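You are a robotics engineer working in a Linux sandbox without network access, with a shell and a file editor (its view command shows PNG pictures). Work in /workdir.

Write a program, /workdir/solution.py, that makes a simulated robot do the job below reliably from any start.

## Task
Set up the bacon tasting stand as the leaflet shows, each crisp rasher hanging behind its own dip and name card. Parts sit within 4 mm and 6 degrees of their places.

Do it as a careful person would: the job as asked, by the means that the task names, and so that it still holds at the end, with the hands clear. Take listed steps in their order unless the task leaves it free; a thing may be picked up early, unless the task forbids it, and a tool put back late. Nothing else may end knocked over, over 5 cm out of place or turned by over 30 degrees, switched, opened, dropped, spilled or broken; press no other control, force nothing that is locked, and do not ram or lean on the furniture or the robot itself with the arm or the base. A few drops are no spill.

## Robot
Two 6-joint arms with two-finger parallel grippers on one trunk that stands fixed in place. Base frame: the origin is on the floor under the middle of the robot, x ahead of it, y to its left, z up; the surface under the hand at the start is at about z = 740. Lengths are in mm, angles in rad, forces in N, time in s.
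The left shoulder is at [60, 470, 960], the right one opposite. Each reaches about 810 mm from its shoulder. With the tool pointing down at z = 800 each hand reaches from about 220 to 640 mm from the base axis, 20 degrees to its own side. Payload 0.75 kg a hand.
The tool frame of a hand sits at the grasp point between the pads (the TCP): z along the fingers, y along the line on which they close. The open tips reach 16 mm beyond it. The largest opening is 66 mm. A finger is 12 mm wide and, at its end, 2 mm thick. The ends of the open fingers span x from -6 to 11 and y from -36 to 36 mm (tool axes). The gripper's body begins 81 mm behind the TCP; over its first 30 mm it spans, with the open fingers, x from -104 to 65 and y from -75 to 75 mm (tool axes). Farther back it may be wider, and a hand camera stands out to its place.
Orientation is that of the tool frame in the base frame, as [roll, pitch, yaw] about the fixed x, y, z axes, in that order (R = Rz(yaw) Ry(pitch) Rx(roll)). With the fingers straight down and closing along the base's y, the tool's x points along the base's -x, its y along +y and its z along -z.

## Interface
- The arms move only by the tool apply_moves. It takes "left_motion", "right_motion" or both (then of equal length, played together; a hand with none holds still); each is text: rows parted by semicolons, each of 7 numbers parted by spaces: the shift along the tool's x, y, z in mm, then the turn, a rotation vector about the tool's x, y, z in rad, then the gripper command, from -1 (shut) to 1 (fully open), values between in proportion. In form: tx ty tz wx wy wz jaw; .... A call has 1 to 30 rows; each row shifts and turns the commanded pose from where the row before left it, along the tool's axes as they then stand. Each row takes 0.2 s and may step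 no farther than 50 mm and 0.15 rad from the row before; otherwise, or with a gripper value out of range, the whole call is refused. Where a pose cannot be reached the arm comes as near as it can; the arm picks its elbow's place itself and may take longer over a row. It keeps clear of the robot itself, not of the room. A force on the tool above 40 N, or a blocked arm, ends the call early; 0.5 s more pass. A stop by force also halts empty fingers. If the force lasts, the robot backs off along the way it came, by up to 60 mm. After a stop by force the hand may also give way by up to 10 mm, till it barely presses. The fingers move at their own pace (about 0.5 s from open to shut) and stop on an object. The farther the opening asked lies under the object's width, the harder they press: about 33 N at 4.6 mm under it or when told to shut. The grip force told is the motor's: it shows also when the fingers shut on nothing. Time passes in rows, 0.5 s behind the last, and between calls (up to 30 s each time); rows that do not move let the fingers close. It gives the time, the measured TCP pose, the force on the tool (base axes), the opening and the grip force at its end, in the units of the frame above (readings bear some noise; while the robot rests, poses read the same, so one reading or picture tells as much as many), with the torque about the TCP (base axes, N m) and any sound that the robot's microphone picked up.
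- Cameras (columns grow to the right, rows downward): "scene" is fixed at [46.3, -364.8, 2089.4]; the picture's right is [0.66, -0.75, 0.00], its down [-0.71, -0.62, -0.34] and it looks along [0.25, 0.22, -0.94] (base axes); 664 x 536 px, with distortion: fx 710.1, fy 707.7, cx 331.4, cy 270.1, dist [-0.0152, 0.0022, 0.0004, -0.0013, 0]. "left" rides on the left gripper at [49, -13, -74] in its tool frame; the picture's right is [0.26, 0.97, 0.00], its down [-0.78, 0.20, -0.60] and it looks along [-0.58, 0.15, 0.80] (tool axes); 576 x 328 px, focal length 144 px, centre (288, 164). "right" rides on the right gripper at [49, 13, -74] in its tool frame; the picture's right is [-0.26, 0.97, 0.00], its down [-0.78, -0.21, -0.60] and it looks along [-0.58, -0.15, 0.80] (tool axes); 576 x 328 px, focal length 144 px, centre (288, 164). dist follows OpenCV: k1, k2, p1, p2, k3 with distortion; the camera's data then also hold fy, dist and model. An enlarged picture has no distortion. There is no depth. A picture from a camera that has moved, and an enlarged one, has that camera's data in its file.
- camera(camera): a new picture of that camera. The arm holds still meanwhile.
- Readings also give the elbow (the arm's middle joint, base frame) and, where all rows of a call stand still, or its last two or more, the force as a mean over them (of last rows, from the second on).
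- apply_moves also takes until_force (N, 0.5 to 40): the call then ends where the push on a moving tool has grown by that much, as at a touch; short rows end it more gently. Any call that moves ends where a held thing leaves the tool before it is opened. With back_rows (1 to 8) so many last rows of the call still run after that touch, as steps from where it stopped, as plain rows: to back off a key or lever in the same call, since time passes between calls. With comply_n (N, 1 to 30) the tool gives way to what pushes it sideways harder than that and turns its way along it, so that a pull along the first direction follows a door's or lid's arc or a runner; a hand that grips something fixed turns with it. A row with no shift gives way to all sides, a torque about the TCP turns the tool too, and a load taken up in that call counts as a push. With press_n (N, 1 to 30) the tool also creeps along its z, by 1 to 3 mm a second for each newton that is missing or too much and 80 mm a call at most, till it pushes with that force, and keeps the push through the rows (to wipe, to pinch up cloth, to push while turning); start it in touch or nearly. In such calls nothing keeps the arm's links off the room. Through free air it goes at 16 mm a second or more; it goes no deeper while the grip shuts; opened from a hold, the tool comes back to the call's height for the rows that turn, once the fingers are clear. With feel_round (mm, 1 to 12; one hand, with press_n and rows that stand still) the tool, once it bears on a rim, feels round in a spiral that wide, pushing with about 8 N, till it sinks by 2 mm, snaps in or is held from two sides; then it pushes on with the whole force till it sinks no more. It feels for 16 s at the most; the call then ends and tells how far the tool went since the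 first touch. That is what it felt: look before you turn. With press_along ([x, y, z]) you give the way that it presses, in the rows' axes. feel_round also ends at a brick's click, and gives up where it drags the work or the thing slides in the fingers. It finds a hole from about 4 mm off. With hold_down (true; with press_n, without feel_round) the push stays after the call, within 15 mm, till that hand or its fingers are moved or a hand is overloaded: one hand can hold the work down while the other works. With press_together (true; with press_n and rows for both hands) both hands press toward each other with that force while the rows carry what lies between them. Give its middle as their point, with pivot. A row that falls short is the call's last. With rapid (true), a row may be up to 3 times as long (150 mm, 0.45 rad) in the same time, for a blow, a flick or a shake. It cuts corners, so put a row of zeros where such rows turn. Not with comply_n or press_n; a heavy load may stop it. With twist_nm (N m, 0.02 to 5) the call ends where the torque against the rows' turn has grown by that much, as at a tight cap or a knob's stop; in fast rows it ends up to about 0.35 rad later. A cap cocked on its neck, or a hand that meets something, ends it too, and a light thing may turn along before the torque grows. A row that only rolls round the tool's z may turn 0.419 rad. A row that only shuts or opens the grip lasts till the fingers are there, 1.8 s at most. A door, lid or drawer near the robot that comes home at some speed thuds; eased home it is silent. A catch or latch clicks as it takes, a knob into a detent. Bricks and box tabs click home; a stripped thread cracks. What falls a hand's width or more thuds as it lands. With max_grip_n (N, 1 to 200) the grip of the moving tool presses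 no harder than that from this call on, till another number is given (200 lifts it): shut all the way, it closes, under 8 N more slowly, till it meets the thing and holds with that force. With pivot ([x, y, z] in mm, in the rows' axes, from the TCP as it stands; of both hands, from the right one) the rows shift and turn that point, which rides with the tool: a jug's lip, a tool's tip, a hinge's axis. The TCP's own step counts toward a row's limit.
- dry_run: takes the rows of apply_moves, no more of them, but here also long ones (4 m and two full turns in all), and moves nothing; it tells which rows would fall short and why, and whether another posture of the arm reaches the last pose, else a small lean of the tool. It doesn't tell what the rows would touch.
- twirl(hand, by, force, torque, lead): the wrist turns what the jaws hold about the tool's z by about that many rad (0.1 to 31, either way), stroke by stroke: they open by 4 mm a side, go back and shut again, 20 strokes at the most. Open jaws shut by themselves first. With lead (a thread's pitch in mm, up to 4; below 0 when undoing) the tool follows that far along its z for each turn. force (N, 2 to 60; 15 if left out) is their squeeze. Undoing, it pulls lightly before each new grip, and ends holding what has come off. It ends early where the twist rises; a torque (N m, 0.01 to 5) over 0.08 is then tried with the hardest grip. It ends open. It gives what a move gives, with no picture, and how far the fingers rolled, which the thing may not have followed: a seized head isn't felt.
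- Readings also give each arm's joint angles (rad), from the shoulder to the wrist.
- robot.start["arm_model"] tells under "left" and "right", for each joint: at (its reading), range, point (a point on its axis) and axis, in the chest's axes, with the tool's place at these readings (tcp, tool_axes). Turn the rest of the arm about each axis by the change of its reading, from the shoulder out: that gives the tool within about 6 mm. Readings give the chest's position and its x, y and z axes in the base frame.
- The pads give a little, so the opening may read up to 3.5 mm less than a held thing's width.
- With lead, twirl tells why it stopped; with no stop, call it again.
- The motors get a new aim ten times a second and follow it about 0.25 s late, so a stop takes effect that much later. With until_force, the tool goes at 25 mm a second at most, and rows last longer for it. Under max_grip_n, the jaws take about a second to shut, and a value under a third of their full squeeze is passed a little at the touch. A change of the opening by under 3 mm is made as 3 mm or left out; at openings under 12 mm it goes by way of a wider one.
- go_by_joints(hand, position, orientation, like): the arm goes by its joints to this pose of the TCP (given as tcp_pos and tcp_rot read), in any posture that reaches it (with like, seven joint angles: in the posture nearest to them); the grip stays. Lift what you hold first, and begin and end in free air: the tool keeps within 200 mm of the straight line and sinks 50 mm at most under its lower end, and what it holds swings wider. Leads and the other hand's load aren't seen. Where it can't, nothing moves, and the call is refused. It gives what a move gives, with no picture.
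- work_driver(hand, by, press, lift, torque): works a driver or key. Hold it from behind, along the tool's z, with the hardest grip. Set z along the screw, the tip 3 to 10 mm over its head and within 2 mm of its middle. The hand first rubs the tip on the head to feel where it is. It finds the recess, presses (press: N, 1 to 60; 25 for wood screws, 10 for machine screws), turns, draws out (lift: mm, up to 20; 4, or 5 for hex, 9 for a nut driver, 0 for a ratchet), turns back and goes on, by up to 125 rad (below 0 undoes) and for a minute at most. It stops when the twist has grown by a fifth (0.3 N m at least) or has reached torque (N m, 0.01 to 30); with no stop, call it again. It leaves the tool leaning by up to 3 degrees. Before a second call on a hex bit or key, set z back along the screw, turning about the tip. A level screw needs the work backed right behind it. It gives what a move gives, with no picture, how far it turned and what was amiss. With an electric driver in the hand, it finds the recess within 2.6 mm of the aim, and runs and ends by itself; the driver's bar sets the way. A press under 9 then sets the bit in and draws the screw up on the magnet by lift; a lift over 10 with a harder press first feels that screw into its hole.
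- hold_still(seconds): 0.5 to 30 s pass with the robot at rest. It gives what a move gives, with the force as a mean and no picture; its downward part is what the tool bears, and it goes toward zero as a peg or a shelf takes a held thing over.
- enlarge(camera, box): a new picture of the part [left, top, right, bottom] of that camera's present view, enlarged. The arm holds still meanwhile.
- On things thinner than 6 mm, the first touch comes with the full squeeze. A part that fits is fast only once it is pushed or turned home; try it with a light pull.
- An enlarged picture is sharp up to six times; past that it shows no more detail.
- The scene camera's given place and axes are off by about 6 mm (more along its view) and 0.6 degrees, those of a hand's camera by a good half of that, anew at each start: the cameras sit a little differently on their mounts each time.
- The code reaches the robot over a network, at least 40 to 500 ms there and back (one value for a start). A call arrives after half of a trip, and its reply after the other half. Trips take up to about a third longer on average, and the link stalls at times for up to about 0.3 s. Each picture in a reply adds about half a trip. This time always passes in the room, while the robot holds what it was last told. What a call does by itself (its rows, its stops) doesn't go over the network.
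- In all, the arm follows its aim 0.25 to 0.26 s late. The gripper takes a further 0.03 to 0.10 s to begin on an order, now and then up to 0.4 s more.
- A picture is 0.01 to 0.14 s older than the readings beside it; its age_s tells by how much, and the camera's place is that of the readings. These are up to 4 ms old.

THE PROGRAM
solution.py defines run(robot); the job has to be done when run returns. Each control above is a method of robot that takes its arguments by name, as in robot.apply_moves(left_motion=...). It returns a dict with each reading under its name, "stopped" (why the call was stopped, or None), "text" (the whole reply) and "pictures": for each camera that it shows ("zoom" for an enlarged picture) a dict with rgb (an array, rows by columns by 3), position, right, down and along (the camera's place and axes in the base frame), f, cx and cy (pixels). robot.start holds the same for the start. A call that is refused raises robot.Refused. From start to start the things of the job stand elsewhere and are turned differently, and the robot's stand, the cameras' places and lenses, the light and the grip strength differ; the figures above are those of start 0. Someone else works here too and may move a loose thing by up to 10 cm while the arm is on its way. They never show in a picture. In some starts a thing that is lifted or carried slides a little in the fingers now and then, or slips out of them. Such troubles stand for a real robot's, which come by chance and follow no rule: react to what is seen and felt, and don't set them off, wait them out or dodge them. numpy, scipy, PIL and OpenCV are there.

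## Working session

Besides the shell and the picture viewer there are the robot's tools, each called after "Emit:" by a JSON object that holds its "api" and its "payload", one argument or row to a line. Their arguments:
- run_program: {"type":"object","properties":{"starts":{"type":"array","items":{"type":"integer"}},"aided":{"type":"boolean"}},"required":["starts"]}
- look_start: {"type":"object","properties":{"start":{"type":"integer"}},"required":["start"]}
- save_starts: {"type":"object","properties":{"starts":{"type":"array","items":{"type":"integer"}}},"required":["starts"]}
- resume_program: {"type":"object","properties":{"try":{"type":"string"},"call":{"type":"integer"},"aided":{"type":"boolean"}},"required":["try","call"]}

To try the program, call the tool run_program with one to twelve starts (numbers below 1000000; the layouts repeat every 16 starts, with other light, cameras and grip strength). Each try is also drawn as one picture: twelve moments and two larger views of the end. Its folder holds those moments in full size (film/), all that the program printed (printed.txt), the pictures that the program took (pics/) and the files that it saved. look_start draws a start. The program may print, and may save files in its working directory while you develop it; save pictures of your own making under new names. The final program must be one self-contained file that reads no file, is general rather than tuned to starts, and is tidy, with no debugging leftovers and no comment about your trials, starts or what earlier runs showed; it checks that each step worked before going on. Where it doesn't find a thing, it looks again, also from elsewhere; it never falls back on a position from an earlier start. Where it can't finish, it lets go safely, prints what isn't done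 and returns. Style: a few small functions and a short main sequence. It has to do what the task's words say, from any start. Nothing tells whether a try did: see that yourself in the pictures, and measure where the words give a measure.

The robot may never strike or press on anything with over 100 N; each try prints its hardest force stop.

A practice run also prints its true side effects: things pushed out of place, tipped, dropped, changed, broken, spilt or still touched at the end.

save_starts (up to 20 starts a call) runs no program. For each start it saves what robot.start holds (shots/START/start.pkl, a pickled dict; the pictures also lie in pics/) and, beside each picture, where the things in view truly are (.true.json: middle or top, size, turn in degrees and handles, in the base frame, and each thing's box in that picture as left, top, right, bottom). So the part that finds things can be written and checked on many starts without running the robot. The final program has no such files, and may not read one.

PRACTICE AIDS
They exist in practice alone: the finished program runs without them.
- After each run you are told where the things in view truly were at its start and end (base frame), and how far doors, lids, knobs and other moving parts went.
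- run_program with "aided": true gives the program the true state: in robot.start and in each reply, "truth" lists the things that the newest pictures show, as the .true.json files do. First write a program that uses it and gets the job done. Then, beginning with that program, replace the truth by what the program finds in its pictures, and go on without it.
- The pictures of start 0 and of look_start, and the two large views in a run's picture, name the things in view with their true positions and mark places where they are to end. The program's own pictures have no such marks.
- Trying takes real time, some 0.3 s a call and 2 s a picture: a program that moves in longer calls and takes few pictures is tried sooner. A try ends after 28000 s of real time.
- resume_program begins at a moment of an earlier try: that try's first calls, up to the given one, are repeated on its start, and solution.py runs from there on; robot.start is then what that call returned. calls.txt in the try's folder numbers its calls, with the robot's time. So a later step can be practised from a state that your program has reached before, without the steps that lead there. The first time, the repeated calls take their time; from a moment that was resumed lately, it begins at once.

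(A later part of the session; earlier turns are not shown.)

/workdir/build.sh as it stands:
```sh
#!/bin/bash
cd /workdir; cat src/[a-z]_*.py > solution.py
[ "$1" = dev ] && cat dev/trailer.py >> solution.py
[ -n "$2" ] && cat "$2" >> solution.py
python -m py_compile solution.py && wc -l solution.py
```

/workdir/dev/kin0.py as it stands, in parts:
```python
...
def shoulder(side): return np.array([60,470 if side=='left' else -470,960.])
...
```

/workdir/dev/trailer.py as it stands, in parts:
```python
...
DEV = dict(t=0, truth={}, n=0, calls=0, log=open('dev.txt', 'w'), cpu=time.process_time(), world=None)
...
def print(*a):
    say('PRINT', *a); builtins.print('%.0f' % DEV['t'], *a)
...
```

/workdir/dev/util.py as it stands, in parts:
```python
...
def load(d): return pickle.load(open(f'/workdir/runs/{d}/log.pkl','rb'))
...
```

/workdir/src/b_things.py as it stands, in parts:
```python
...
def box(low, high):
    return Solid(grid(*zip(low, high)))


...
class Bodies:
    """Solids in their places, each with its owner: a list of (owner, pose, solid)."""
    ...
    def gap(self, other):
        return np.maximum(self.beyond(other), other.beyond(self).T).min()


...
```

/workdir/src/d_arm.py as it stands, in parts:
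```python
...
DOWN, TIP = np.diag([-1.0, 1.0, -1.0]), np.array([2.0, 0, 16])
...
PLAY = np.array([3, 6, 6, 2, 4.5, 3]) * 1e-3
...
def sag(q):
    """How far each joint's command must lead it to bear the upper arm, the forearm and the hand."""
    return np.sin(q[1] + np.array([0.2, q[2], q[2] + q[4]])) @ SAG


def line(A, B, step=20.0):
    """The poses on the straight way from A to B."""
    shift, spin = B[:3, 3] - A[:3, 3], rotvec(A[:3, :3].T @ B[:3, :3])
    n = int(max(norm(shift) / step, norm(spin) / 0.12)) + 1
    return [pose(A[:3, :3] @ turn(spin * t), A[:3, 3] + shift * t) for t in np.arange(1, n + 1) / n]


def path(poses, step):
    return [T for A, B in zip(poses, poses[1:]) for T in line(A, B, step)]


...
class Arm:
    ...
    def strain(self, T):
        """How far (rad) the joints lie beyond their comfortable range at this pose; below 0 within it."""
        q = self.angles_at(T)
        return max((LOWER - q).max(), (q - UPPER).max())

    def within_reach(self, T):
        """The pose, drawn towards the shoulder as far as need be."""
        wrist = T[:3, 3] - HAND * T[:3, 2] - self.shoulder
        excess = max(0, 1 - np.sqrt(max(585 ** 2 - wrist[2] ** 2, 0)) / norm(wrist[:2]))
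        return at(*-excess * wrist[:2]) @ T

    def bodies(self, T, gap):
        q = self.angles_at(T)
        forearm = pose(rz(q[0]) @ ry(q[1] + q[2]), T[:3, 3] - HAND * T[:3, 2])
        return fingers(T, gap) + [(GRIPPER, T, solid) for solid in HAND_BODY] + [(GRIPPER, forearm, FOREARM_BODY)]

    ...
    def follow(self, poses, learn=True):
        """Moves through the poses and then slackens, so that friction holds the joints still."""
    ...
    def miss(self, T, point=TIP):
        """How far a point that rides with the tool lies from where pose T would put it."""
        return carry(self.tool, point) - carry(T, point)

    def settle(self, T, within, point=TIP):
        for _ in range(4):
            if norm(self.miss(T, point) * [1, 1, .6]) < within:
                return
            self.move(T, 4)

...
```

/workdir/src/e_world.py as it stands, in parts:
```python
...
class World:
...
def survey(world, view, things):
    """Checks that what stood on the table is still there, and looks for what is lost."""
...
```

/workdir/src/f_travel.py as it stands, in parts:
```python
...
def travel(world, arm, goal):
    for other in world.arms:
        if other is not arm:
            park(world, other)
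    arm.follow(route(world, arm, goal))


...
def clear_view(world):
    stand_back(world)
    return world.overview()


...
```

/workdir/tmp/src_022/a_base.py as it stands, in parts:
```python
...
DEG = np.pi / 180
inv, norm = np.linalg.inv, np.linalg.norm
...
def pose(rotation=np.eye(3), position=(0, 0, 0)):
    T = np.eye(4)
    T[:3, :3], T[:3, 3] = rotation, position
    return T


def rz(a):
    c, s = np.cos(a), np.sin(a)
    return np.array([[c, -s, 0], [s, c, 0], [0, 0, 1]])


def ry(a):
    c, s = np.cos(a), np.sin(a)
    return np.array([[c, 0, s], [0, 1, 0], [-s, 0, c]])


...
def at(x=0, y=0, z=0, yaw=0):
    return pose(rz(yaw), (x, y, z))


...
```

View /workdir/runs/023_start8/film.png

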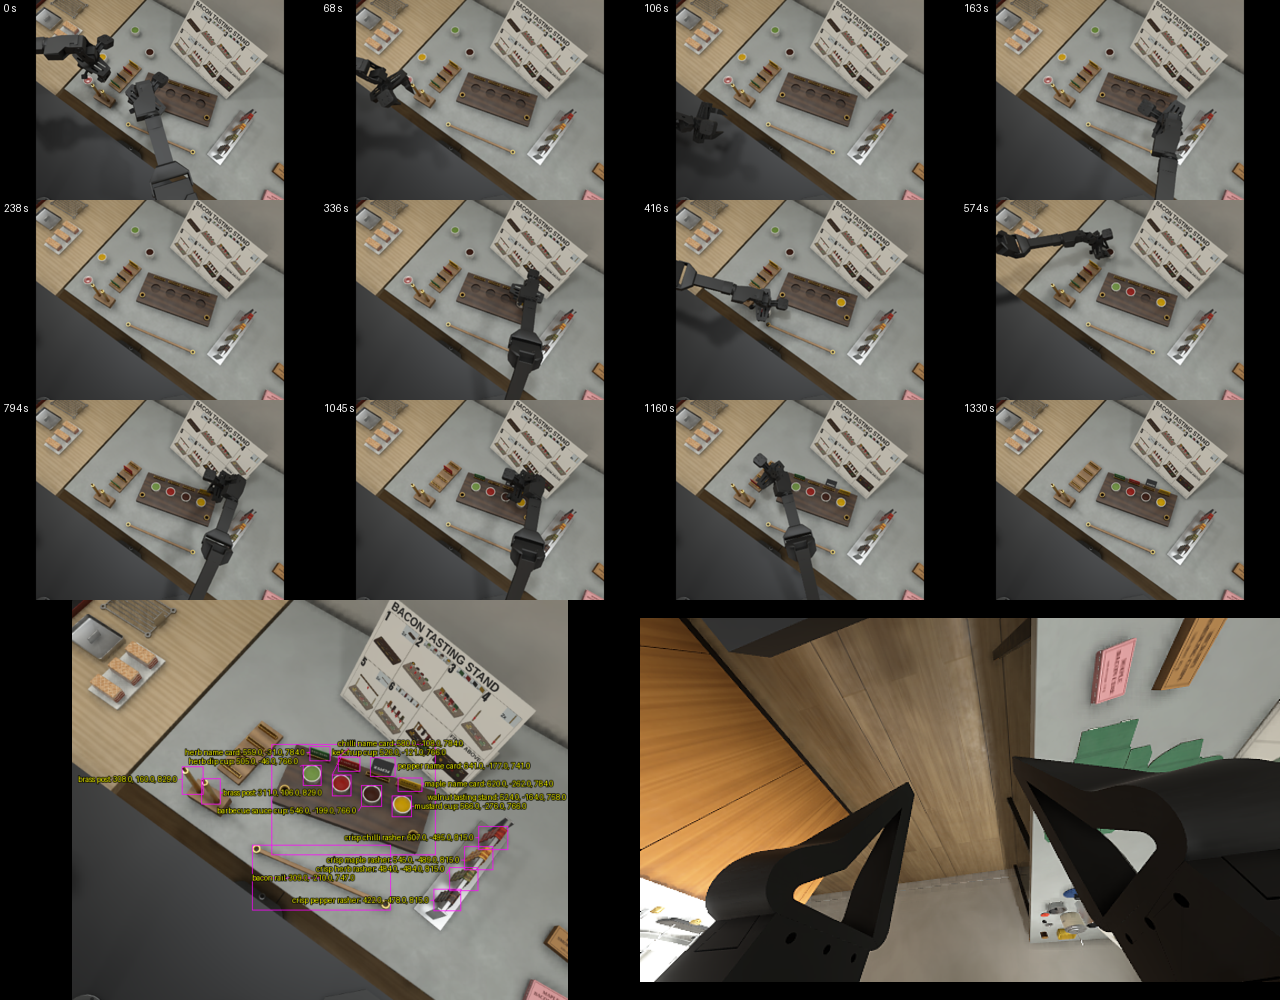

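```bash
cd /workdir/dev; ls; cat > s1.py <<'E'
from lib import *
import sys
np.set_printoptions(precision=1,suppress=True,linewidth=220,formatter={'float':lambda v:'%5.1f'%v})
S=pickle.load(open(f'/workdir/runs/{sys.argv[1]}/log.pkl','rb'))['servo']
for r in S:
    if float(sys.argv[2])<=r['t']<=float(sys.argv[3]):
        print('%6.1f %s n%2d'%(r['t'],r['side'][0],r['n']),'d',np.clip((r['want']-r['start'])*1e3,-99,99),'err',(r['q']-r['want'])*1e3,'trail',(r['aim']-r['q']-sag(r['q']))*1e3,'way',r['way'].astype(int))
E
python s1.py 023_start8 786 860; python s1.py 023_start8 1171 1275
```

```text
ba.py
cal1.py
cal10.py
cal2.py
cal3.py
cal4.py
cal5.py
cal6.py
cal7.py
cal8.py
cal9.py
dyn.py
dyn2.py
f1.py
f2.py
f3.py
f4.py
fit0.py
g1.py
g2.py
g3.py
g4.py
g5.py
h1.py
k1.py
k2.py
k3.py
k4.py
k5.py
k6.py
kin0.py
lay.py
lib.py
only.py
p_servo.py
p_survey.py
plib.py
plot.py
probe_geo.py
s1.py
s2.py
s3.py
s4.py
seg.sh
shape.py
sv1.py
sv10.py
sv2.py
sv3.py
sv4.py
sv5.py
sv6.py
sv7.py
sv8.py
sv9.py
t2.py
t3.py
t4.py
t5.py
t_plan.py
t_survey.py
t_view.py
trailer.py
util.py
v1.py
v10.py
v11.py
v12.py
v13.py
v2.py
v3.py
v4.py
v5.py
v6.py
v7.py
v8.py
v9.py
views.py
 786.4 r n12 d [-99.0 -75.5  99.0   8.4  99.0 -99.0] err [ -3.6  -3.3  -0.7   3.2   7.2   1.7] trail [ -0.7  21.7   1.7   1.4  -6.8  -1.7] way [-1  1  1  1 -1 -1]
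 790.4 r n 4 d [ 56.5  51.5 -99.0 -99.0  26.2  99.0] err [ -1.4  15.3  -0.7   0.1  -3.2  -1.9] trail [  3.9   5.0   2.0   2.1   0.0   1.1] way [ 1  1  1 -1 -1 -1]
 793.6 r n 3 d [  1.4 -15.3   0.7  -0.1   3.2   1.9] err [ -0.7 -12.4  16.3   0.6  -9.4   1.1] trail [  3.9  -7.6 -18.6   2.0  14.5   2.0] way [ 1 -1  0  0  1  1]
 795.8 r n 1 d [  0.7  12.4 -16.3  -0.6   9.4  -1.1] err [ -1.1   4.0   9.5   2.2  -5.3  -1.0] trail [  2.0  15.1 -15.9   0.4  15.0   0.7] way [ 0  1 -1  0  1 -1]
 797.5 r n 2 d [  1.1  -4.0  -9.5  -2.2   5.3   1.0] err [ -1.0 -10.3  13.7   2.4  -3.0  -0.7] trail [  4.6  -5.3 -24.8  -0.2  15.4   3.7] way [ 1 -1 -1 -1  1  1]
 799.4 r n 1 d [  1.0  10.3 -13.7  -2.4   3.0   0.7] err [ -0.5   0.6   6.6  -3.2   1.4  -0.8] trail [  4.5  20.5 -23.8   4.2  12.5   2.7] way [ 1  1 -1 -1  1  0]
 801.2 r n13 d [-46.4  62.2 -17.5  99.0  -1.2 -77.0] err [ -0.4   3.9 -10.7  -0.9  10.6   3.7] trail [ -0.7  17.0  -9.7   4.2   2.7  -3.2] way [-1  1 -1  1  1 -1]
 805.3 r n 2 d [ -3.8   3.8   6.9   0.6 -11.5  -9.3] err [ -0.7  -2.5  -1.5   8.2   4.8  -2.3] trail [ -0.4  23.4  -8.1  -5.3   0.2   2.8] way [-1  1  1  0 -1 -1]
 807.3 r n 1 d [  0.0   0.0  -0.0   0.0   0.0   0.0] err [ -0.1  -0.8   1.5   0.5   0.1  -0.3] trail [  1.7   5.9 -16.5   2.5   9.0   2.3] way [0 0 0 0 0 0]
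 810.8 r n 3 d [  0.7 -99.0  99.0  -7.0 -25.4 -12.6] err [ -0.9   2.3  -8.5   2.7  11.2  -3.2] trail [  2.5 -12.8  -1.1  -0.0  -6.2   3.7] way [ 0 -1  1 -1 -1 -1]
 813.0 r n 3 d [ -4.8 -99.0  99.0   8.3 -99.0 -79.9] err [  3.6   2.9   1.7   0.2  -5.2  -0.1] trail [ -4.7 -14.0  -7.0   2.1   4.6   2.1] way [-1 -1  1  1 -1 -1]
 815.2 r n31 d [ 99.0  94.2 -99.0 -19.2 -99.0  99.0] err [  1.7   1.9 -11.3  -3.0   3.6  10.2] trail [  1.1  16.9   5.1   5.1  -1.6  -8.1] way [ 1  1  1  1 -1 -1]
 825.0 r n 3 d [-40.0  90.7 -99.0 -28.5  99.0  20.0] err [  0.6  -2.4   0.3  -0.7   0.0   0.4] trail [ -4.2  20.5 -13.5   3.1   9.4   0.2] way [-1  1 -1 -1  1  1]
 828.1 r n 3 d [ -0.6  70.4 -28.4  20.7 -33.8 -29.7] err [  0.6   0.7  -0.5  -1.1   0.9   3.8] trail [ -1.7  18.7 -12.8   5.0  -0.7  -6.9] way [ 0  1 -1  1 -1 -1]
 832.0 r n 4 d [ -1.3 -40.8   4.1 -22.8  32.2  32.8] err [ -0.9   5.5   0.4   0.2  -2.1  -6.7] trail [ -3.0 -19.1  -0.9   3.0  11.1   5.6] way [-1 -1  1 -1  1  1]
 834.3 r n20 d [-99.0 -47.7  45.3  99.0  99.0 -99.0] err [ -1.2 -14.6  15.6  -1.9  -1.8   1.5] trail [ -2.3  31.0 -28.8   6.3   2.4  -3.8] way [-1  1 -1  1 -1 -1]
 839.9 r n 4 d [ 47.8  21.3 -78.6 -99.0 -10.1  99.0] err [ -0.1  -9.0  16.6   3.9  -6.4 -11.2] trail [  2.7  31.4 -22.1  -0.0   7.8   8.1] way [ 1  1  1 -1 -1 -1]
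 843.2 r n 1 d [  0.1   9.0 -16.6  -3.9   6.4  11.2] err [ -0.1  -0.3   9.3   1.9  -4.4  -1.6] trail [  0.1  27.2 -33.4   0.0  17.8   7.7] way [ 0  1 -1 -1  1  1]
 845.0 r n 1 d [  0.1   0.3  -9.3  -1.9   4.4   1.6] err [ -0.4   0.0   6.2   1.8  -3.6  -1.3] trail [  0.3   9.7 -34.9  -0.8  19.1   8.3] way [ 0  0 -1 -1  1  1]
 846.7 r n 1 d [  0.4  -0.0  -6.2  -1.8   3.6   1.3] err [ -0.3  -0.7 -13.2  -0.1   6.4   2.7] trail [  0.2  10.5 -18.6   0.2  10.9   4.9] way [ 0  0 -1 -1  1  1]
 848.5 r n 2 d [  0.3   0.7  13.2   0.1  -6.4  -2.7] err [ -2.3  -0.2   1.8   5.8  -4.8  -1.3] trail [  2.2  10.0 -14.7  -4.5  10.1   4.0] way [ 0  0  1  0 -1 -1]
 850.4 r n14 d [-41.9  56.6  15.8  99.0  -9.0 -99.0] err [ -6.8  -6.8   1.8   2.3  -9.6  -6.0] trail [  4.0  33.9 -15.5   0.0  25.7   9.3] way [-1  1  1  1  1 -1]
 854.8 r n 2 d [  2.6  13.2  -2.7  -2.1   8.3  -0.8] err [ -2.6  -1.3 -13.5   0.5  -1.5  -5.6] trail [  5.3  28.4 -12.9  -0.4  17.6  10.6] way [ 1  1 -1 -1  1  0]
 856.8 r n 1 d [  0.0  -0.0   0.0   0.0  -0.0  -0.0] err [ -0.5  -1.3   6.9   1.4  -7.2  -0.5] trail [  0.4  11.1 -27.0  -0.2  19.1   5.5] way [0 0 0 0 0 0]
1171.4 r n18 d [-99.0  98.1 -99.0  99.0  99.0 -99.0] err [ -3.9   1.1   3.5  -1.5   1.3   0.1] trail [  0.5  15.6 -12.5   6.0  -4.0  -5.0] way [-1  1 -1  1 -1 -1]
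1176.6 r n 4 d [ 58.6 -18.1 -17.3 -99.0 -22.8  99.0] err [ -0.9   2.1  10.8   1.6  -7.0  -4.0] trail [  1.7  14.0  -6.7   3.7   3.7  -0.9] way [ 1  1  1  1 -1 -1]
1180.0 r n 2 d [  0.9  -2.1 -10.8  -1.6   7.0   4.0] err [ -1.1  -7.6   3.7   1.9  -3.9   3.2] trail [  1.1 -11.2 -18.7  -0.4  11.9   1.4] way [ 0 -1 -1 -1  1  1]
1182.0 r n 1 d [  1.1   7.6  -3.7  -1.9   3.9  -3.2] err [ -0.9  -6.4 -10.4   1.9  15.4  -3.6] trail [  2.2  24.5  -6.5  -1.4  -5.5  -0.6] way [ 1  1 -1 -1  1 -1]
1183.7 r n 2 d [  0.9   6.4  10.4  -1.9 -15.4   3.6] err [ -1.0   1.8   8.6   1.6  -7.3  -0.6] trail [  1.5  19.5  -7.2  -2.0   4.3   5.0] way [ 0  1  1 -1 -1  1]
1185.9 r n 1 d [  1.0  -1.8  -8.6  -1.6   7.3   0.6] err [ -1.1  -1.7  12.2   1.7 -11.5  -1.8] trail [  2.9 -11.5 -27.4  -2.9  18.3   3.1] way [ 1 -1 -1 -1  1  0]
1187.7 r n13 d [-43.8  47.7  25.4  99.0 -21.1 -99.0] err [ -6.3  -9.3  -3.5  -1.8  14.8   5.5] trail [  6.0  30.4  -4.2   3.4  -9.6  -7.7] way [-1  1  1  1 -1 -1]
1191.9 r n 3 d [  2.1 -28.8   0.9  -7.3  18.4  19.8] err [ -1.0  -3.2  -5.3  -2.0   7.9  -2.9] trail [  3.3  -9.1  -2.4  -0.0   4.7   7.6] way [ 1 -1  1 -1  1  1]
1194.0 r n 4 d [ -1.9   9.5 -10.1   0.1   0.9   7.0] err [  1.6   6.6  -9.3  -3.1   4.6   3.9] trail [ -1.4  15.7  -9.7   5.6  -2.5  -4.9] way [-1  1 -1  1 -1 -1]
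1196.3 r n 4 d [ 51.9 -12.9 -28.9 -99.0   5.1  99.0] err [ -2.5   4.9  -7.5  -0.5   6.7   1.3] trail [  4.6  14.2   6.2   4.5  -6.9  -4.3] way [ 1  1  1  1 -1 -1]
1199.6 r n 1 d [  2.5  -4.9   7.5   0.5  -6.7  -1.3] err [ -2.3  -1.4  -1.2  -0.0   1.2   1.8] trail [  5.7 -13.9   3.6   2.3  -4.8  -5.4] way [ 1 -1  1  0 -1 -1]
1201.3 r n 1 d [  2.3   1.4   1.2   0.0  -1.2  -1.8] err [ -1.6   1.7   6.5   1.0  -4.7  -0.7] trail [  6.1  15.5  -3.6   1.3   0.5  -3.9] way [ 1  1  1  0 -1 -1]
1203.0 r n 1 d [  1.6  -1.7  -6.5  -1.0   4.7   0.7] err [ -0.7  -6.4  11.0   0.8  -8.3  -5.5] trail [  6.0  -8.9 -24.5   1.5  13.8   5.3] way [ 1 -1 -1  0  1  0]
1204.8 r n14 d [-44.2  50.4  29.9  99.0 -27.6 -99.0] err [ -2.6  -2.6  -4.0   3.8 -10.4  -5.1] trail [  4.8  21.6  -0.6   0.4  12.0   0.9] way [-1  1  1  1 -1 -1]
1209.2 r n 2 d [ -1.6   7.1   7.1  -2.2   7.5  -3.4] err [ -0.9   0.2 -11.7   4.3  -5.5  -8.5] trail [  3.1  18.7   7.0  -4.0  15.3   4.3] way [-1  1  1 -1  1 -1]
1211.1 r n 1 d [ -0.0  -0.0   0.0   0.0  -0.0  -0.0] err [ -0.0  -0.9  -1.4  -0.2   0.2  -0.1] trail [  4.0   4.3 -10.5   2.6   5.4  -0.2] way [0 0 0 0 0 0]
1214.6 r n 3 d [  1.1 -57.5  12.9 -16.5  48.9  49.2] err [ -0.1   4.1  -2.9   4.1   2.2  -7.1] trail [  5.7 -16.1  -1.8  -3.7   7.4  10.8] way [ 1 -1  1 -1  1  1]
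1216.8 r n 3 d [  6.2 -99.0  99.0  29.3 -99.0 -88.3] err [ -1.6   4.8  -3.2  -0.9  -2.8  -1.1] trail [  7.3 -18.4  -0.1   3.5   3.5  -0.2] way [ 1 -1  1  1 -1 -1]
1218.9 r n16 d [ 92.7 -47.4   1.5 -99.0 -38.9  99.0] err [  0.5  -3.6  -6.5   0.3  10.1   5.0] trail [  6.0  18.4   4.8   2.8  -8.0  -5.8] way [ 1  1  1  1 -1 -1]
1225.0 r n 3 d [  2.5  61.0 -99.0 -42.1 -64.1  -4.1] err [  0.9  -2.9   3.0  -3.1  -2.1   1.8] trail [  5.3  19.7 -17.0   1.7  -0.9  -5.1] way [ 1  1 -1 -1 -1 -1]
1228.2 r n 3 d [ -0.9  48.3  19.6  21.1 -58.3 -37.9] err [  0.9   0.4   5.5   0.8 -10.5   2.1] trail [  3.1  17.9  -5.1   3.4   8.6  -6.3] way [ 0  1  1  1 -1 -1]
1232.1 r n 5 d [ -1.4 -34.2 -19.7 -14.4  47.1  24.3] err [  1.3   4.9  -5.7   6.0   0.3  -2.6] trail [  1.0 -18.7 -11.9  -6.1  10.5   6.7] way [-1 -1 -1 -1  1  1]
1234.6 r n 5 d [-18.5  79.8 -99.0  12.2  99.0  68.8] err [  5.3   1.8   2.0  -4.1   1.2   3.2] trail [ -3.7  14.5 -16.8   5.5   2.0  -7.3] way [-1  1 -1  1 -1 -1]
1237.2 r n 4 d [-42.2  58.7 -45.6  99.0   4.3 -86.4] err [ -0.6  -5.8  -6.5   0.3   2.0  -5.1] trail [ -0.4  21.4   5.7   3.2   0.7  -0.6] way [-1  1  1  1 -1 -1]
1240.5 r n 2 d [  0.6   5.8   6.5  -0.3  -2.0   5.1] err [ -0.2  -2.0   8.7   1.0   1.7  -2.1] trail [  1.6  20.4  -6.4  -0.1  -0.1   8.3] way [ 0  1  1  0 -1  1]
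1242.5 r n 1 d [  0.2   2.0  -8.7  -1.0  -1.7   2.1] err [ -0.4   1.8   6.0   1.2  -5.4  -0.4] trail [  1.8  17.6 -22.7  -0.4   6.1   7.6] way [ 0  1 -1  0 -1  1]
1244.2 r n 1 d [  0.4  -1.8  -6.0  -1.2   5.4   0.4] err [ -0.1  -6.1   6.3   1.1   0.1  -3.4] trail [  1.5  -8.9 -26.0  -2.7  10.7   6.0] way [ 0 -1 -1 -1  1  0]
1246.0 r n 1 d [  0.1   6.1  -6.3  -1.1  -0.1   3.4] err [ -0.2  -5.9   6.2   1.3  -1.8  -3.0] trail [  1.5  26.8 -29.1  -3.5   9.0  10.4] way [ 0  1 -1 -1  0  1]
1247.7 r n14 d [ 45.1  41.2 -80.3 -99.0  17.5  99.0] err [  7.5 -15.4  -7.4   9.4  -3.7   4.5] trail [ -4.1  39.4 -18.4 -12.2  14.6   4.4] way [ 1  1 -1 -1  1  1]
1252.1 r n 2 d [ -3.4  -6.2 -26.9 -16.4  51.9  24.9] err [  2.0  -8.4  11.7   3.6  -5.8  -3.9] trail [ -2.7  -1.2 -37.6  -6.5  16.6  12.9] way [-1 -1 -1 -1  1  1]
1254.0 r n 4 d [ -6.6 -71.3  99.0   6.1 -60.0 -35.3] err [  1.4   8.9   1.5  -2.5  -4.8  -1.9] trail [ -3.1  18.3 -15.5   3.4  10.5   2.4] way [-1  1  1  1 -1 -1]
1256.4 r n 4 d [-38.9  52.9 -49.8  99.0   9.6 -77.6] err [ -1.6  -0.2   2.0   2.1  -4.3  -1.4] trail [ -0.8  23.0 -16.8   0.0  12.5   2.9] way [-1  1  1  1 -1 -1]
1259.7 r n 1 d [  1.6   0.2  -2.0  -2.1   4.3   1.4] err [ -1.5  -1.8  -2.8  -1.6   5.9   1.7] trail [  4.2   8.8 -30.4  -2.8  11.4  10.5] way [ 1  0 -1 -1  1  1]
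1261.4 r n 1 d [  1.5   1.8   2.8   1.6  -5.9  -1.7] err [ -1.4  -0.3   2.4  -1.2  -2.8  -2.9] trail [  4.8  23.2 -17.0   2.9  10.7   4.4] way [ 1  1  1  1 -1 -1]
1263.2 r n 1 d [  1.4   0.3  -2.4   1.2   2.8   2.9] err [ -1.4  -0.3   3.1   2.0  -5.2   1.6] trail [  5.5   7.5 -35.8   0.3  20.7  10.9] way [ 1  0 -1  1  1  1]
1264.9 r n 1 d [  1.4   0.3  -3.1  -2.0   5.2  -1.6] err [ -1.1  -0.9   2.4   0.3  -3.4  -0.4] trail [  5.9   8.1 -36.6  -4.3  21.5   2.7] way [ 1  0 -1 -1  1 -1]
1266.7 r n13 d [ 46.5  39.5 -81.2 -99.0  23.7  99.0] err [  2.0  -2.0  -5.1   1.0   9.9   2.5] trail [  3.4  25.1 -30.3  -5.1   9.8   9.3] way [ 1  1 -1 -1  1  1]
1270.8 r n 2 d [  2.1  11.5  -2.2  -1.1 -13.6   0.3] err [ -1.7  -0.3 -16.8   1.5  21.6   3.5] trail [  7.1  23.5 -18.6  -5.6  -8.9   3.7] way [ 1  1 -1 -1 -1  0]
1272.8 r n 1 d [ -0.0   0.0  -0.0  -0.0   0.0   0.0] err [  0.2  -0.2  -0.8  -0.3   3.4   0.1] trail [  2.7   7.4 -25.9  -1.1  12.9   7.0] way [0 0 0 0 0 0]
```

```bash
cd /workdir/dev; cat p_servo.py | head -80; cat t_plan.py; cat plib.py | head -40
```

```text
def _run(robot):
    w=World(robot);arm=w.arms[int(robot.start['left_tcp_pos'][0]*10)%2];rng=np.random.default_rng(1);log=[]
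    def go(T,method,extra):
        poses=line(arm.tool,T,6);rows,last,way=[],arm.q,np.zeros(6)
        for q in map(arm.angles_at,poses):
            moving=abs(q-last)>1e-3
            way,last=np.where(moving,np.sign(q-last),way),np.where(moving,q,last)
            play=PLAY+np.eye(6)[1]*.4*abs(sag(q));slack,lead=q+sag(q)+extra,way*play
            rows+=arm.rows_to(slack+lead*(method not in('dither','dither1')))
        if method=='slack':
            for s in np.linspace(1,0,4):rows+=arm.rows_to(slack+s*lead)
        if method=='hold':
            for s in range(4):rows+=arm.rows_to(slack+lead)
        if method=='long':
            for s in [1]*6+[.5,0]:rows+=arm.rows_to(slack+s*lead)
        if method=='dither':
            for s in(1.6,-1.4,1.2,-1,.8,-.5,0):rows+=arm.rows_to(slack+s*(play+.002));rows+=arm.rows_to(slack+s*(play+.002))
        if method=='dither1':
            for s in(2.4,-2.2,2,-1.8,1.6,-1.4,1.2,-1,.5,0):rows+=arm.rows_to(slack+s*(play+.002))
        start=arm.q;arm.send(rows);log.append(dict(method=method,start=start,want=q,q=arm.q,way=way,extra=extra,miss=arm.miss(T),t=DEV['t']))
        return q-arm.q,way
    for radius in(380,500):
        home=arm.unpolar([-arm.sign*.3,radius,20,.4,0,-.1]);arm.follow(arm.arc(arm.tool,home))
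        for k in range(5):
            T=at(*rng.uniform(-25,25,3))@home
            for method in('slack','hold','long','dither','dither1'):
                arm.move(at(0,0,25)@T);extra=np.zeros(6)
                for i in range(4):
                    e,way=go(T,method,extra);log[-1]['i']=i;extra=extra+e*(.9 if 'dither' in method else .6)
    pickle.dump(log,open('servo.pkl','wb'))
from s4 import *
import sys,json,os
class Rob:
    def __init__(s,k):s.start=pickle.load(open(f'../shots/{k}/start.pkl','rb'))
def world_of(k):
    w=World(Rob(k));L=truth_things(k)
    for t in w.things:
        if t.kind is LEAFLET:t.T=pickle.load(open('../tmp/leaf%d.pkl'%k,'rb'))
        else:
            u=[u for u in L if u.kind is t.kind and (u.label==t.label or t.kind is POST)][0];L.remove(u);t.T=u.T
        t.lost=False
    for t in w.things:
        if t.support:t.seat=inv(t.support.T)@t.T
        else:t.seat=t.T
    return w
if __name__=='__main__':
  for k in map(int,sys.argv[1:]):
    w=world_of(k);msg='';t0=time.time()
    for step in w.steps:
        queue=list(step);fails=0
        queue.sort(key=lambda p:-norm((w.stand.T@p.goal)[:2,3]-p.T[:2,3]))
        while queue and fails<6:
            p=queue.pop(0)
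            try:
                m=''
                for leg in range(3):
                    a,b=Planner(w,p).first_leg();w.rest(p,b.support,b.seat)
                    m+=' %s%d%s(%.0f+%.0f)'%(a.arm.side[0].upper(),round(np.arccos(-a.grasp[2,2])/DEG),''.join('~%.0f'%(lean_of(s.posture)/DEG) for s in (a,b)) if lean_of(a.posture)+lean_of(b.posture)>.01 else '',a.cost,b.cost)
                    if w.is_placed(p):break
                msg+=' |'+p.label[:2]+m
            except Trouble as e:msg+=' | NO '+p.label;queue.append(p);fails+=1
        msg+=' ##'
    print(k,'%.0fs'%(time.time()-t0),msg.rstrip(),flush=True)
import numpy as np, cv2, pickle, time
from scipy.spatial.transform import Rotation as Rot
np.set_printoptions(precision=2,suppress=True,linewidth=160)
def pose(R,p):
    T=np.eye(4);T[:3,:3]=R;T[:3,3]=p;return T
def read(r,s): return pose(Rot.from_euler('xyz',r[s+'_tcp_rot']).as_matrix(),r[s+'_tcp_pos'])
def rv(R): return Rot.from_matrix(R).as_rotvec()
def RV(v): return Rot.from_rotvec(v).as_matrix()
DOWN=np.diag([-1.,1,-1])
def tool(p,yaw=0,tilt=0,spin=0):
    return pose(RV([0,0,np.radians(yaw)])@RV([0,-np.radians(tilt),0])@DOWN@RV([0,0,np.radians(spin)]),p)
def rows(A,B,jaw,step=30,turn=0.12):
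    w=rv(A[:3,:3].T@B[:3,:3]);d=B[:3,3]-A[:3,3]
    n=max(1,int(np.ceil(max(np.linalg.norm(d)/step,np.linalg.norm(w)/turn))))
    out=[]
    for i in range(n):
        R=A[:3,:3]@RV(w*i/n)
        out.append(' '.join('%.5f'%v for v in [*(R.T@d/n),*(w/n),jaw]))
    return out
class Arm:
    def __init__(s,robot,side):
        s.robot=robot;s.side=side;s.r=robot.start;s.cmd=read(s.r,side);s.jaw=1
    def go(s,T,jaw=None,step=30,**k):
        if jaw is not None:s.jaw=jaw
        rr=rows(s.cmd,T,s.jaw,step)
        for i in range(0,len(rr),30):
            s.r=s.robot.apply_moves(**{s.side+'_motion':';'.join(rr[i:i+30])},**k)
        s.cmd=T.copy()
        return s.r
    def now(s): return read(s.r,s.side)
    def show(s,tag=''):
        N=s.now();print(tag,'t',s.r['time_s'],'cmd',s.cmd[:3,3],'err',N[:3,3]-s.cmd[:3,3],'rot',np.degrees(rv(N[:3,:3]@s.cmd[:3,:3].T)),'F',s.r[s.side+'_force'],'q',s.r[s.side+'_joint angles'],s.r['stopped'])
LOG=[]
def snap(robot,arm,cam,box=None,tag=''):
    r=robot.enlarge(camera=cam,box=[int(v) for v in box]) if box is not None else robot.camera(camera=cam)
    p=dict(r['pictures']['zoom' if box is not None else cam]);p['cam']=cam;p['tag']=tag
    if arm is not None:
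        p['r']={k:v for k,v in arm.r.items() if k not in('pictures','truth','text')};p['cmd']=arm.cmd.copy()
    p['truth']=r.get('truth');LOG.append(p);return p
def proj(p,P):
```

```bash
cd /workdir/dev; grep -l "from s1\|import s1" *.py; head -5 s4.py s2.py s3.py; cat > p_servo2.py <<'E'

def _run(robot):
    w=World(robot);survey(w,clear_view(w),w.fixtures);rng=np.random.default_rng(1);log=[]
    arm=w.arms[1];obstacles=Bodies([b for t in w.fixtures for b in t.bodies()]+[(None,np.eye(4),box((100,-1200,0),(1400,1200,830)))]+[b for t in w.posts for b in t.bodies()])
    P=TIP+[0,0,25]
    def poses():
        for tilt,yaw,strain in((40,75,-.03),(40,75,-.09),(36,30,-.1),(28,60,-.05),(0,30,-.3),(15,60,-.5)):
            best=None
            for swing in(.3,.4,.2,.5,.1,.6):
                for r in np.arange(760,300,-2):
                    T=at(*(arm.shoulder[:2]+r*rz(swing)[:2,0]),880,swing+yaw*DEG*.7)@pose(ry(-tilt*DEG)@DOWN)
                    if arm.strain(T)<strain:break
                if Bodies(arm.bodies(at(z=-14)@T,66)).gap(obstacles)>15:yield T,(tilt,strain);break
    def again(T,gain,rise=8,how='joint'):
        off=np.zeros(3)
        for n in range(3):
            m=arm.miss(T,P)
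            if norm(m*[1,1,.4])<.9:return n
            U=T
            if how=='task':off-=m*.85;U=at(*off)@T
            b=arm.bias.copy();arm.follow([at(z=rise/2)@U,at(z=rise)@U,at(z=rise)@U,at(z=rise*2/3)@U,at(z=rise/3)@U,U],learn=how=='joint')
            if how=='joint':arm.bias=b+(arm.bias-b)*gain/.45
            DEV['off']=off
        return 3
    for home,tag in poses():
        travel(w,arm,at(z=30)@home)
        for k in range(4):
            T=at(*rng.uniform(-3,3,3))@home
            for method in 'ABD':
                arm.bias,arm.play=np.zeros(6),PLAY.copy();DEV['off']=np.zeros(3)
                side=arm.within_reach(at(*rng.uniform(-15,0,2),24)@T)
                arm.follow(line(arm.tool,side,12))
                arm.follow(path([arm.tool,at(z=8)@T,T],4),learn=method!='D');m0=arm.miss(T,P);c=DEV['calls']
                if method=='A':arm.settle(T,.9,P)
                if method=='B':again(T,.7)
                if method=='D':again(T,0,how='task')
                m1=arm.miss(T,P);c=DEV['calls']-c
                E=at(z=-7)@T;U=at(*DEV['off'])
                arm.follow(path([U@T,U@E],2.5),learn=False)
                log.append(dict(method=method,tag=tag,m0=m0,m1=m1,m2=arm.miss(E,P),calls=c))
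    pickle.dump(log,open('servo2.pkl','wb'))
E
cd ..; ./build.sh dev dev/p_servo2.py
```

```text
==> s4.py <==
from lib import *
M=pickle.load(open('../tmp/mos.pkl','rb'))
from v9 import frames
def P(t,dz=0): return at(*t['centre'][:2],t['foot_top_z'][0]+dz,t['yaw']*DEG)
NAMES={CUP:dict(maple='mustard cup',pepper='barbecue sauce cup',chilli='ketchup cup',herb='herb dip cup'),CARD:{f:f+' name card' for f in COLUMNS},RASHER:{f:'crisp %s rasher'%f for f in COLUMNS}}

==> s2.py <==
from shape import *
X,S=CAL['006_start10'];L=load('012_start10');M=pickle.load(open('../tmp/mos.pkl','rb'))
from v9 import frames
tr=M[10][2]
def V(*ids): return [mkview(L[i],X[L[i]['cam']]) for i in ids]

==> s3.py <==
from s2 import *
def card(eye,g): return [outline(eye,(-g['w'],-g['t'],10),(g['w'],g['t'],g['h']),ANY,2)]
def holder(eye,g):
    lips=np.vstack([top_face(0,y,31.05,4.8,21.25,LIGHT,8) for y in(-72,-24,24,72)])
    return [outline(eye,(-g['a'],-g['b'],0),(g['a'],g['b'],g['h']),WOOD,6),lips[abs(lips[:,4])>.5]]
1587 solution.py
```

Emit:
{"api": "run_program", "payload": {
  "starts": [8],
  "aided": true
}}

```text
start 8: the program ran to its end; ended at 1183 s after 452 calls; force stops 0; side effects: none; picture: runs/024_start8/film.png
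truly, at the start (base frame, mm): walnut tasting stand middle [523.0, -165.0, 758.0], turned 105.0 degrees; brass post middle [308.0, 160.0, 829.0], turned -86.0 degrees; brass post middle [311.0, 106.0, 829.0], turned -86.0 degrees; bacon rail middle [309.0, -210.0, 747.0], turned -78.0 degrees; crisp maple rasher middle [545.0, -489.0, 815.0], turned -5.0 degrees; mustard cup middle [482.0, 290.0, 758.0], turned 129.0 degrees; maple name card middle [543.0, 125.0, 774.0], turned -93.0 degrees; crisp pepper rasher middle [422.0, -478.0, 815.0], turned -5.0 degrees; barbecue sauce cup middle [654.0, 101.0, 758.0], turned 157.0 degrees; pepper name card middle [447.0, 130.0, 774.0], turned -93.0 degrees; crisp chilli rasher middle [607.0, -495.0, 815.0], turned -5.0 degrees; ketchup cup middle [336.0, 262.0, 758.0], turned 88.0 degrees; chilli name card middle [495.0, 128.0, 774.0], turned -93.0 degrees; crisp herb rasher middle [484.0, -484.0, 815.0], turned -5.0 degrees; herb dip cup middle [722.0, 253.0, 758.0], turned 95.0 degrees; herb name card middle [400.0, 132.0, 774.0], turned -93.0 degrees
truly, at the end (base frame, mm): walnut tasting stand middle [523.0, -165.0, 758.0], turned 105.0 degrees; brass post middle [308.0, 160.0, 829.0], turned -86.0 degrees; brass post middle [311.0, 106.0, 829.0], turned -86.0 degrees; bacon rail middle [309.0, -210.0, 747.0], turned -78.0 degrees; crisp maple rasher middle [545.0, -489.0, 815.0], turned -5.0 degrees; mustard cup middle [482.0, 290.0, 758.0], turned 129.0 degrees; maple name card middle [543.0, 125.0, 774.0], turned -93.0 degrees; crisp pepper rasher middle [422.0, -478.0, 815.0], turned -5.0 degrees; barbecue sauce cup middle [654.0, 101.0, 758.0], turned 157.0 degrees; pepper name card middle [447.0, 130.0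, 774.0], turned -93.0 degrees; crisp chilli rasher middle [607.0, -495.0, 815.0], turned -5.0 degrees; ketchup cup middle [336.0, 262.0, 758.0], turned 88.0 degrees; chilli name card middle [495.0, 128.0, 774.0], turned -93.0 degrees; crisp herb rasher middle [484.0, -484.0, 815.0], turned -5.0 degrees; herb dip cup middle [722.0, 253.0, 758.0], turned 95.0 degrees; herb name card middle [400.0, 132.0, 774.0], turned -93.0 degrees
```

```bash
cd /workdir/dev; cat > sv11.py <<'E'
from lib import *
import sys
np.set_printoptions(precision=1,suppress=True,linewidth=220,formatter={'float':lambda v:'%4.1f'%v})
L=pickle.load(open(f'/workdir/runs/{sys.argv[1]}/servo2.pkl','rb'))
M=list(dict.fromkeys(r['method'] for r in L))
for tag in list(dict.fromkeys(r['tag'] for r in L))+[None]:
    for m in M:
        R=[r for r in L if r['method']==m and tag in(None,r['tag'])]
        f=lambda k:np.array([norm(r[k][:2]) for r in R]);z=lambda k:np.array([r[k][2] for r in R])
        if tag:print(tag,m,'first',f('m0'),'settled',f('m1'),'down',f('m2'),'z',z('m2'),[r['calls'] for r in R])
        else:print(m,'rms first %.2f settled %.2f down %.2f max %.1f z %.2f calls %.1f'%(*[np.sqrt(np.mean(f(k)**2)) for k in('m0','m1','m2')],f('m2').max(),np.sqrt(np.mean(z('m2')**2)),np.mean([r['calls'] for r in R])))
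E
python sv11.py 024_start8
```

```text
(40, -0.03) A first [ 2.4  1.9  4.0  3.8] settled [ 0.3  1.7  0.3  0.2] down [ 0.6  0.1  1.4  0.7] z [-6.1  3.0  2.6 -0.4] [4, 4, 4, 4]
(40, -0.03) B first [ 1.5  3.7  1.6  4.3] settled [ 1.8  0.8  2.2  1.4] down [ 2.1  1.2  0.9  0.1] z [-4.5 -2.7 -1.2 -1.2] [3, 2, 3, 3]
(40, -0.03) D first [ 2.8  4.3  3.9  2.2] settled [ 1.2  0.6  0.3  1.0] down [ 1.0  1.1  1.2  1.0] z [ 0.9 -3.3 -0.8  1.7] [3, 2, 1, 3]
(40, -0.09) A first [ 4.1  1.6  4.0  4.6] settled [ 1.0  2.7  0.7  1.6] down [ 0.9  1.0  1.5  0.8] z [-2.3  2.2 -1.4 -3.5] [4, 4, 4, 4]
(40, -0.09) B first [ 3.0  3.5  4.3  1.8] settled [ 0.7  0.2  0.6  3.4] down [ 0.2  0.5  0.9  3.9] z [ 3.1 -0.2  7.2 11.0] [3, 3, 3, 3]
(40, -0.09) D first [ 1.6  1.8  3.5  4.9] settled [ 1.3  2.3  0.2  0.6] down [ 0.8  1.5  0.4  0.5] z [ 1.3 -4.2 -3.1 -2.5] [3, 3, 1, 3]
(36, -0.1) A first [ 2.7  3.5  5.1  5.2] settled [ 1.1  0.7  0.8  0.8] down [ 0.5  1.7  1.4  1.0] z [ 4.9  5.3  2.9  2.1] [4, 4, 4, 4]
(36, -0.1) B first [ 3.6  5.2  4.4  6.4] settled [ 1.4  1.1  1.4  1.6] down [ 0.7  1.2  1.1  1.3] z [-3.1  0.0 -2.1  1.1] [3, 3, 3, 3]
(36, -0.1) D first [ 3.7  4.1  4.9  5.2] settled [ 0.2  0.5  1.5  0.7] down [ 0.2  1.0  1.2  0.6] z [ 0.5 -1.6 -3.5 -1.4] [1, 3, 3, 3]
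(28, -0.05) A first [ 5.6  5.7  6.4  7.8] settled [ 1.0  1.8  1.5  2.8] down [ 0.3  1.9  2.6  1.4] z [-2.2 -1.5 -3.0  8.0] [4, 4, 4, 4]
(28, -0.05) B first [ 5.2  6.7  9.8  8.3] settled [ 0.5  0.4  0.9  1.3] down [ 1.5  0.7  2.3  0.9] z [-9.2 -2.8 -6.4  5.9] [3, 3, 3, 3]
(28, -0.05) D first [ 5.8  6.5  6.3  6.4] settled [ 2.1  2.6  0.7  1.6] down [ 1.8  1.6  1.0  1.1] z [-8.8  0.5  0.2  5.7] [3, 3, 3, 3]
(0, -0.3) A first [ 6.9  7.8  6.7  6.1] settled [ 0.4  0.7  0.2  0.5] down [ 0.6  2.4  0.8  0.5] z [ 0.2  1.1 -1.3 -0.4] [4, 3, 4, 2]
(0, -0.3) B first [ 5.2  4.9  6.2  5.8] settled [ 0.7  1.8  0.4  1.2] down [ 0.4  1.1  0.6  1.2] z [ 0.3  0.1  0.3 -1.1] [3, 3, 2, 3]
(0, -0.3) D first [ 7.4  5.8  6.4  5.4] settled [ 0.6  0.3  0.3  0.5] down [ 0.6  0.8  0.5  1.1] z [-0.5 -0.4  1.4  0.1] [2, 3, 3, 1]
(15, -0.5) A first [ 5.1  5.7  6.3  6.0] settled [ 2.3  1.2  0.7  0.8] down [ 0.8  1.3  1.2  0.8] z [ 1.9  0.4  1.0 -0.9] [4, 4, 4, 4]
(15, -0.5) B first [ 3.4  5.7  6.4  5.6] settled [ 1.5  0.6  0.8  0.8] down [ 0.9  2.1  0.7  0.6] z [ 0.5 -1.5  0.8 -0.4] [3, 2, 3, 3]
(15, -0.5) D first [ 7.1  5.3  6.2  5.8] settled [ 1.7  0.9  0.5  0.7] down [ 2.2  1.8  1.5  0.8] z [ 1.9  0.7  0.9 -2.3] [3, 2, 1, 3]
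A rms first 5.24 settled 1.29 down 1.25 max 2.6 z 3.10 calls 3.9
B rms first 5.23 settled 1.34 down 1.38 max 3.9 z 4.10 calls 2.9
D rms first 5.15 settled 1.17 down 1.16 max 2.2 z 2.81 calls 2.5
```

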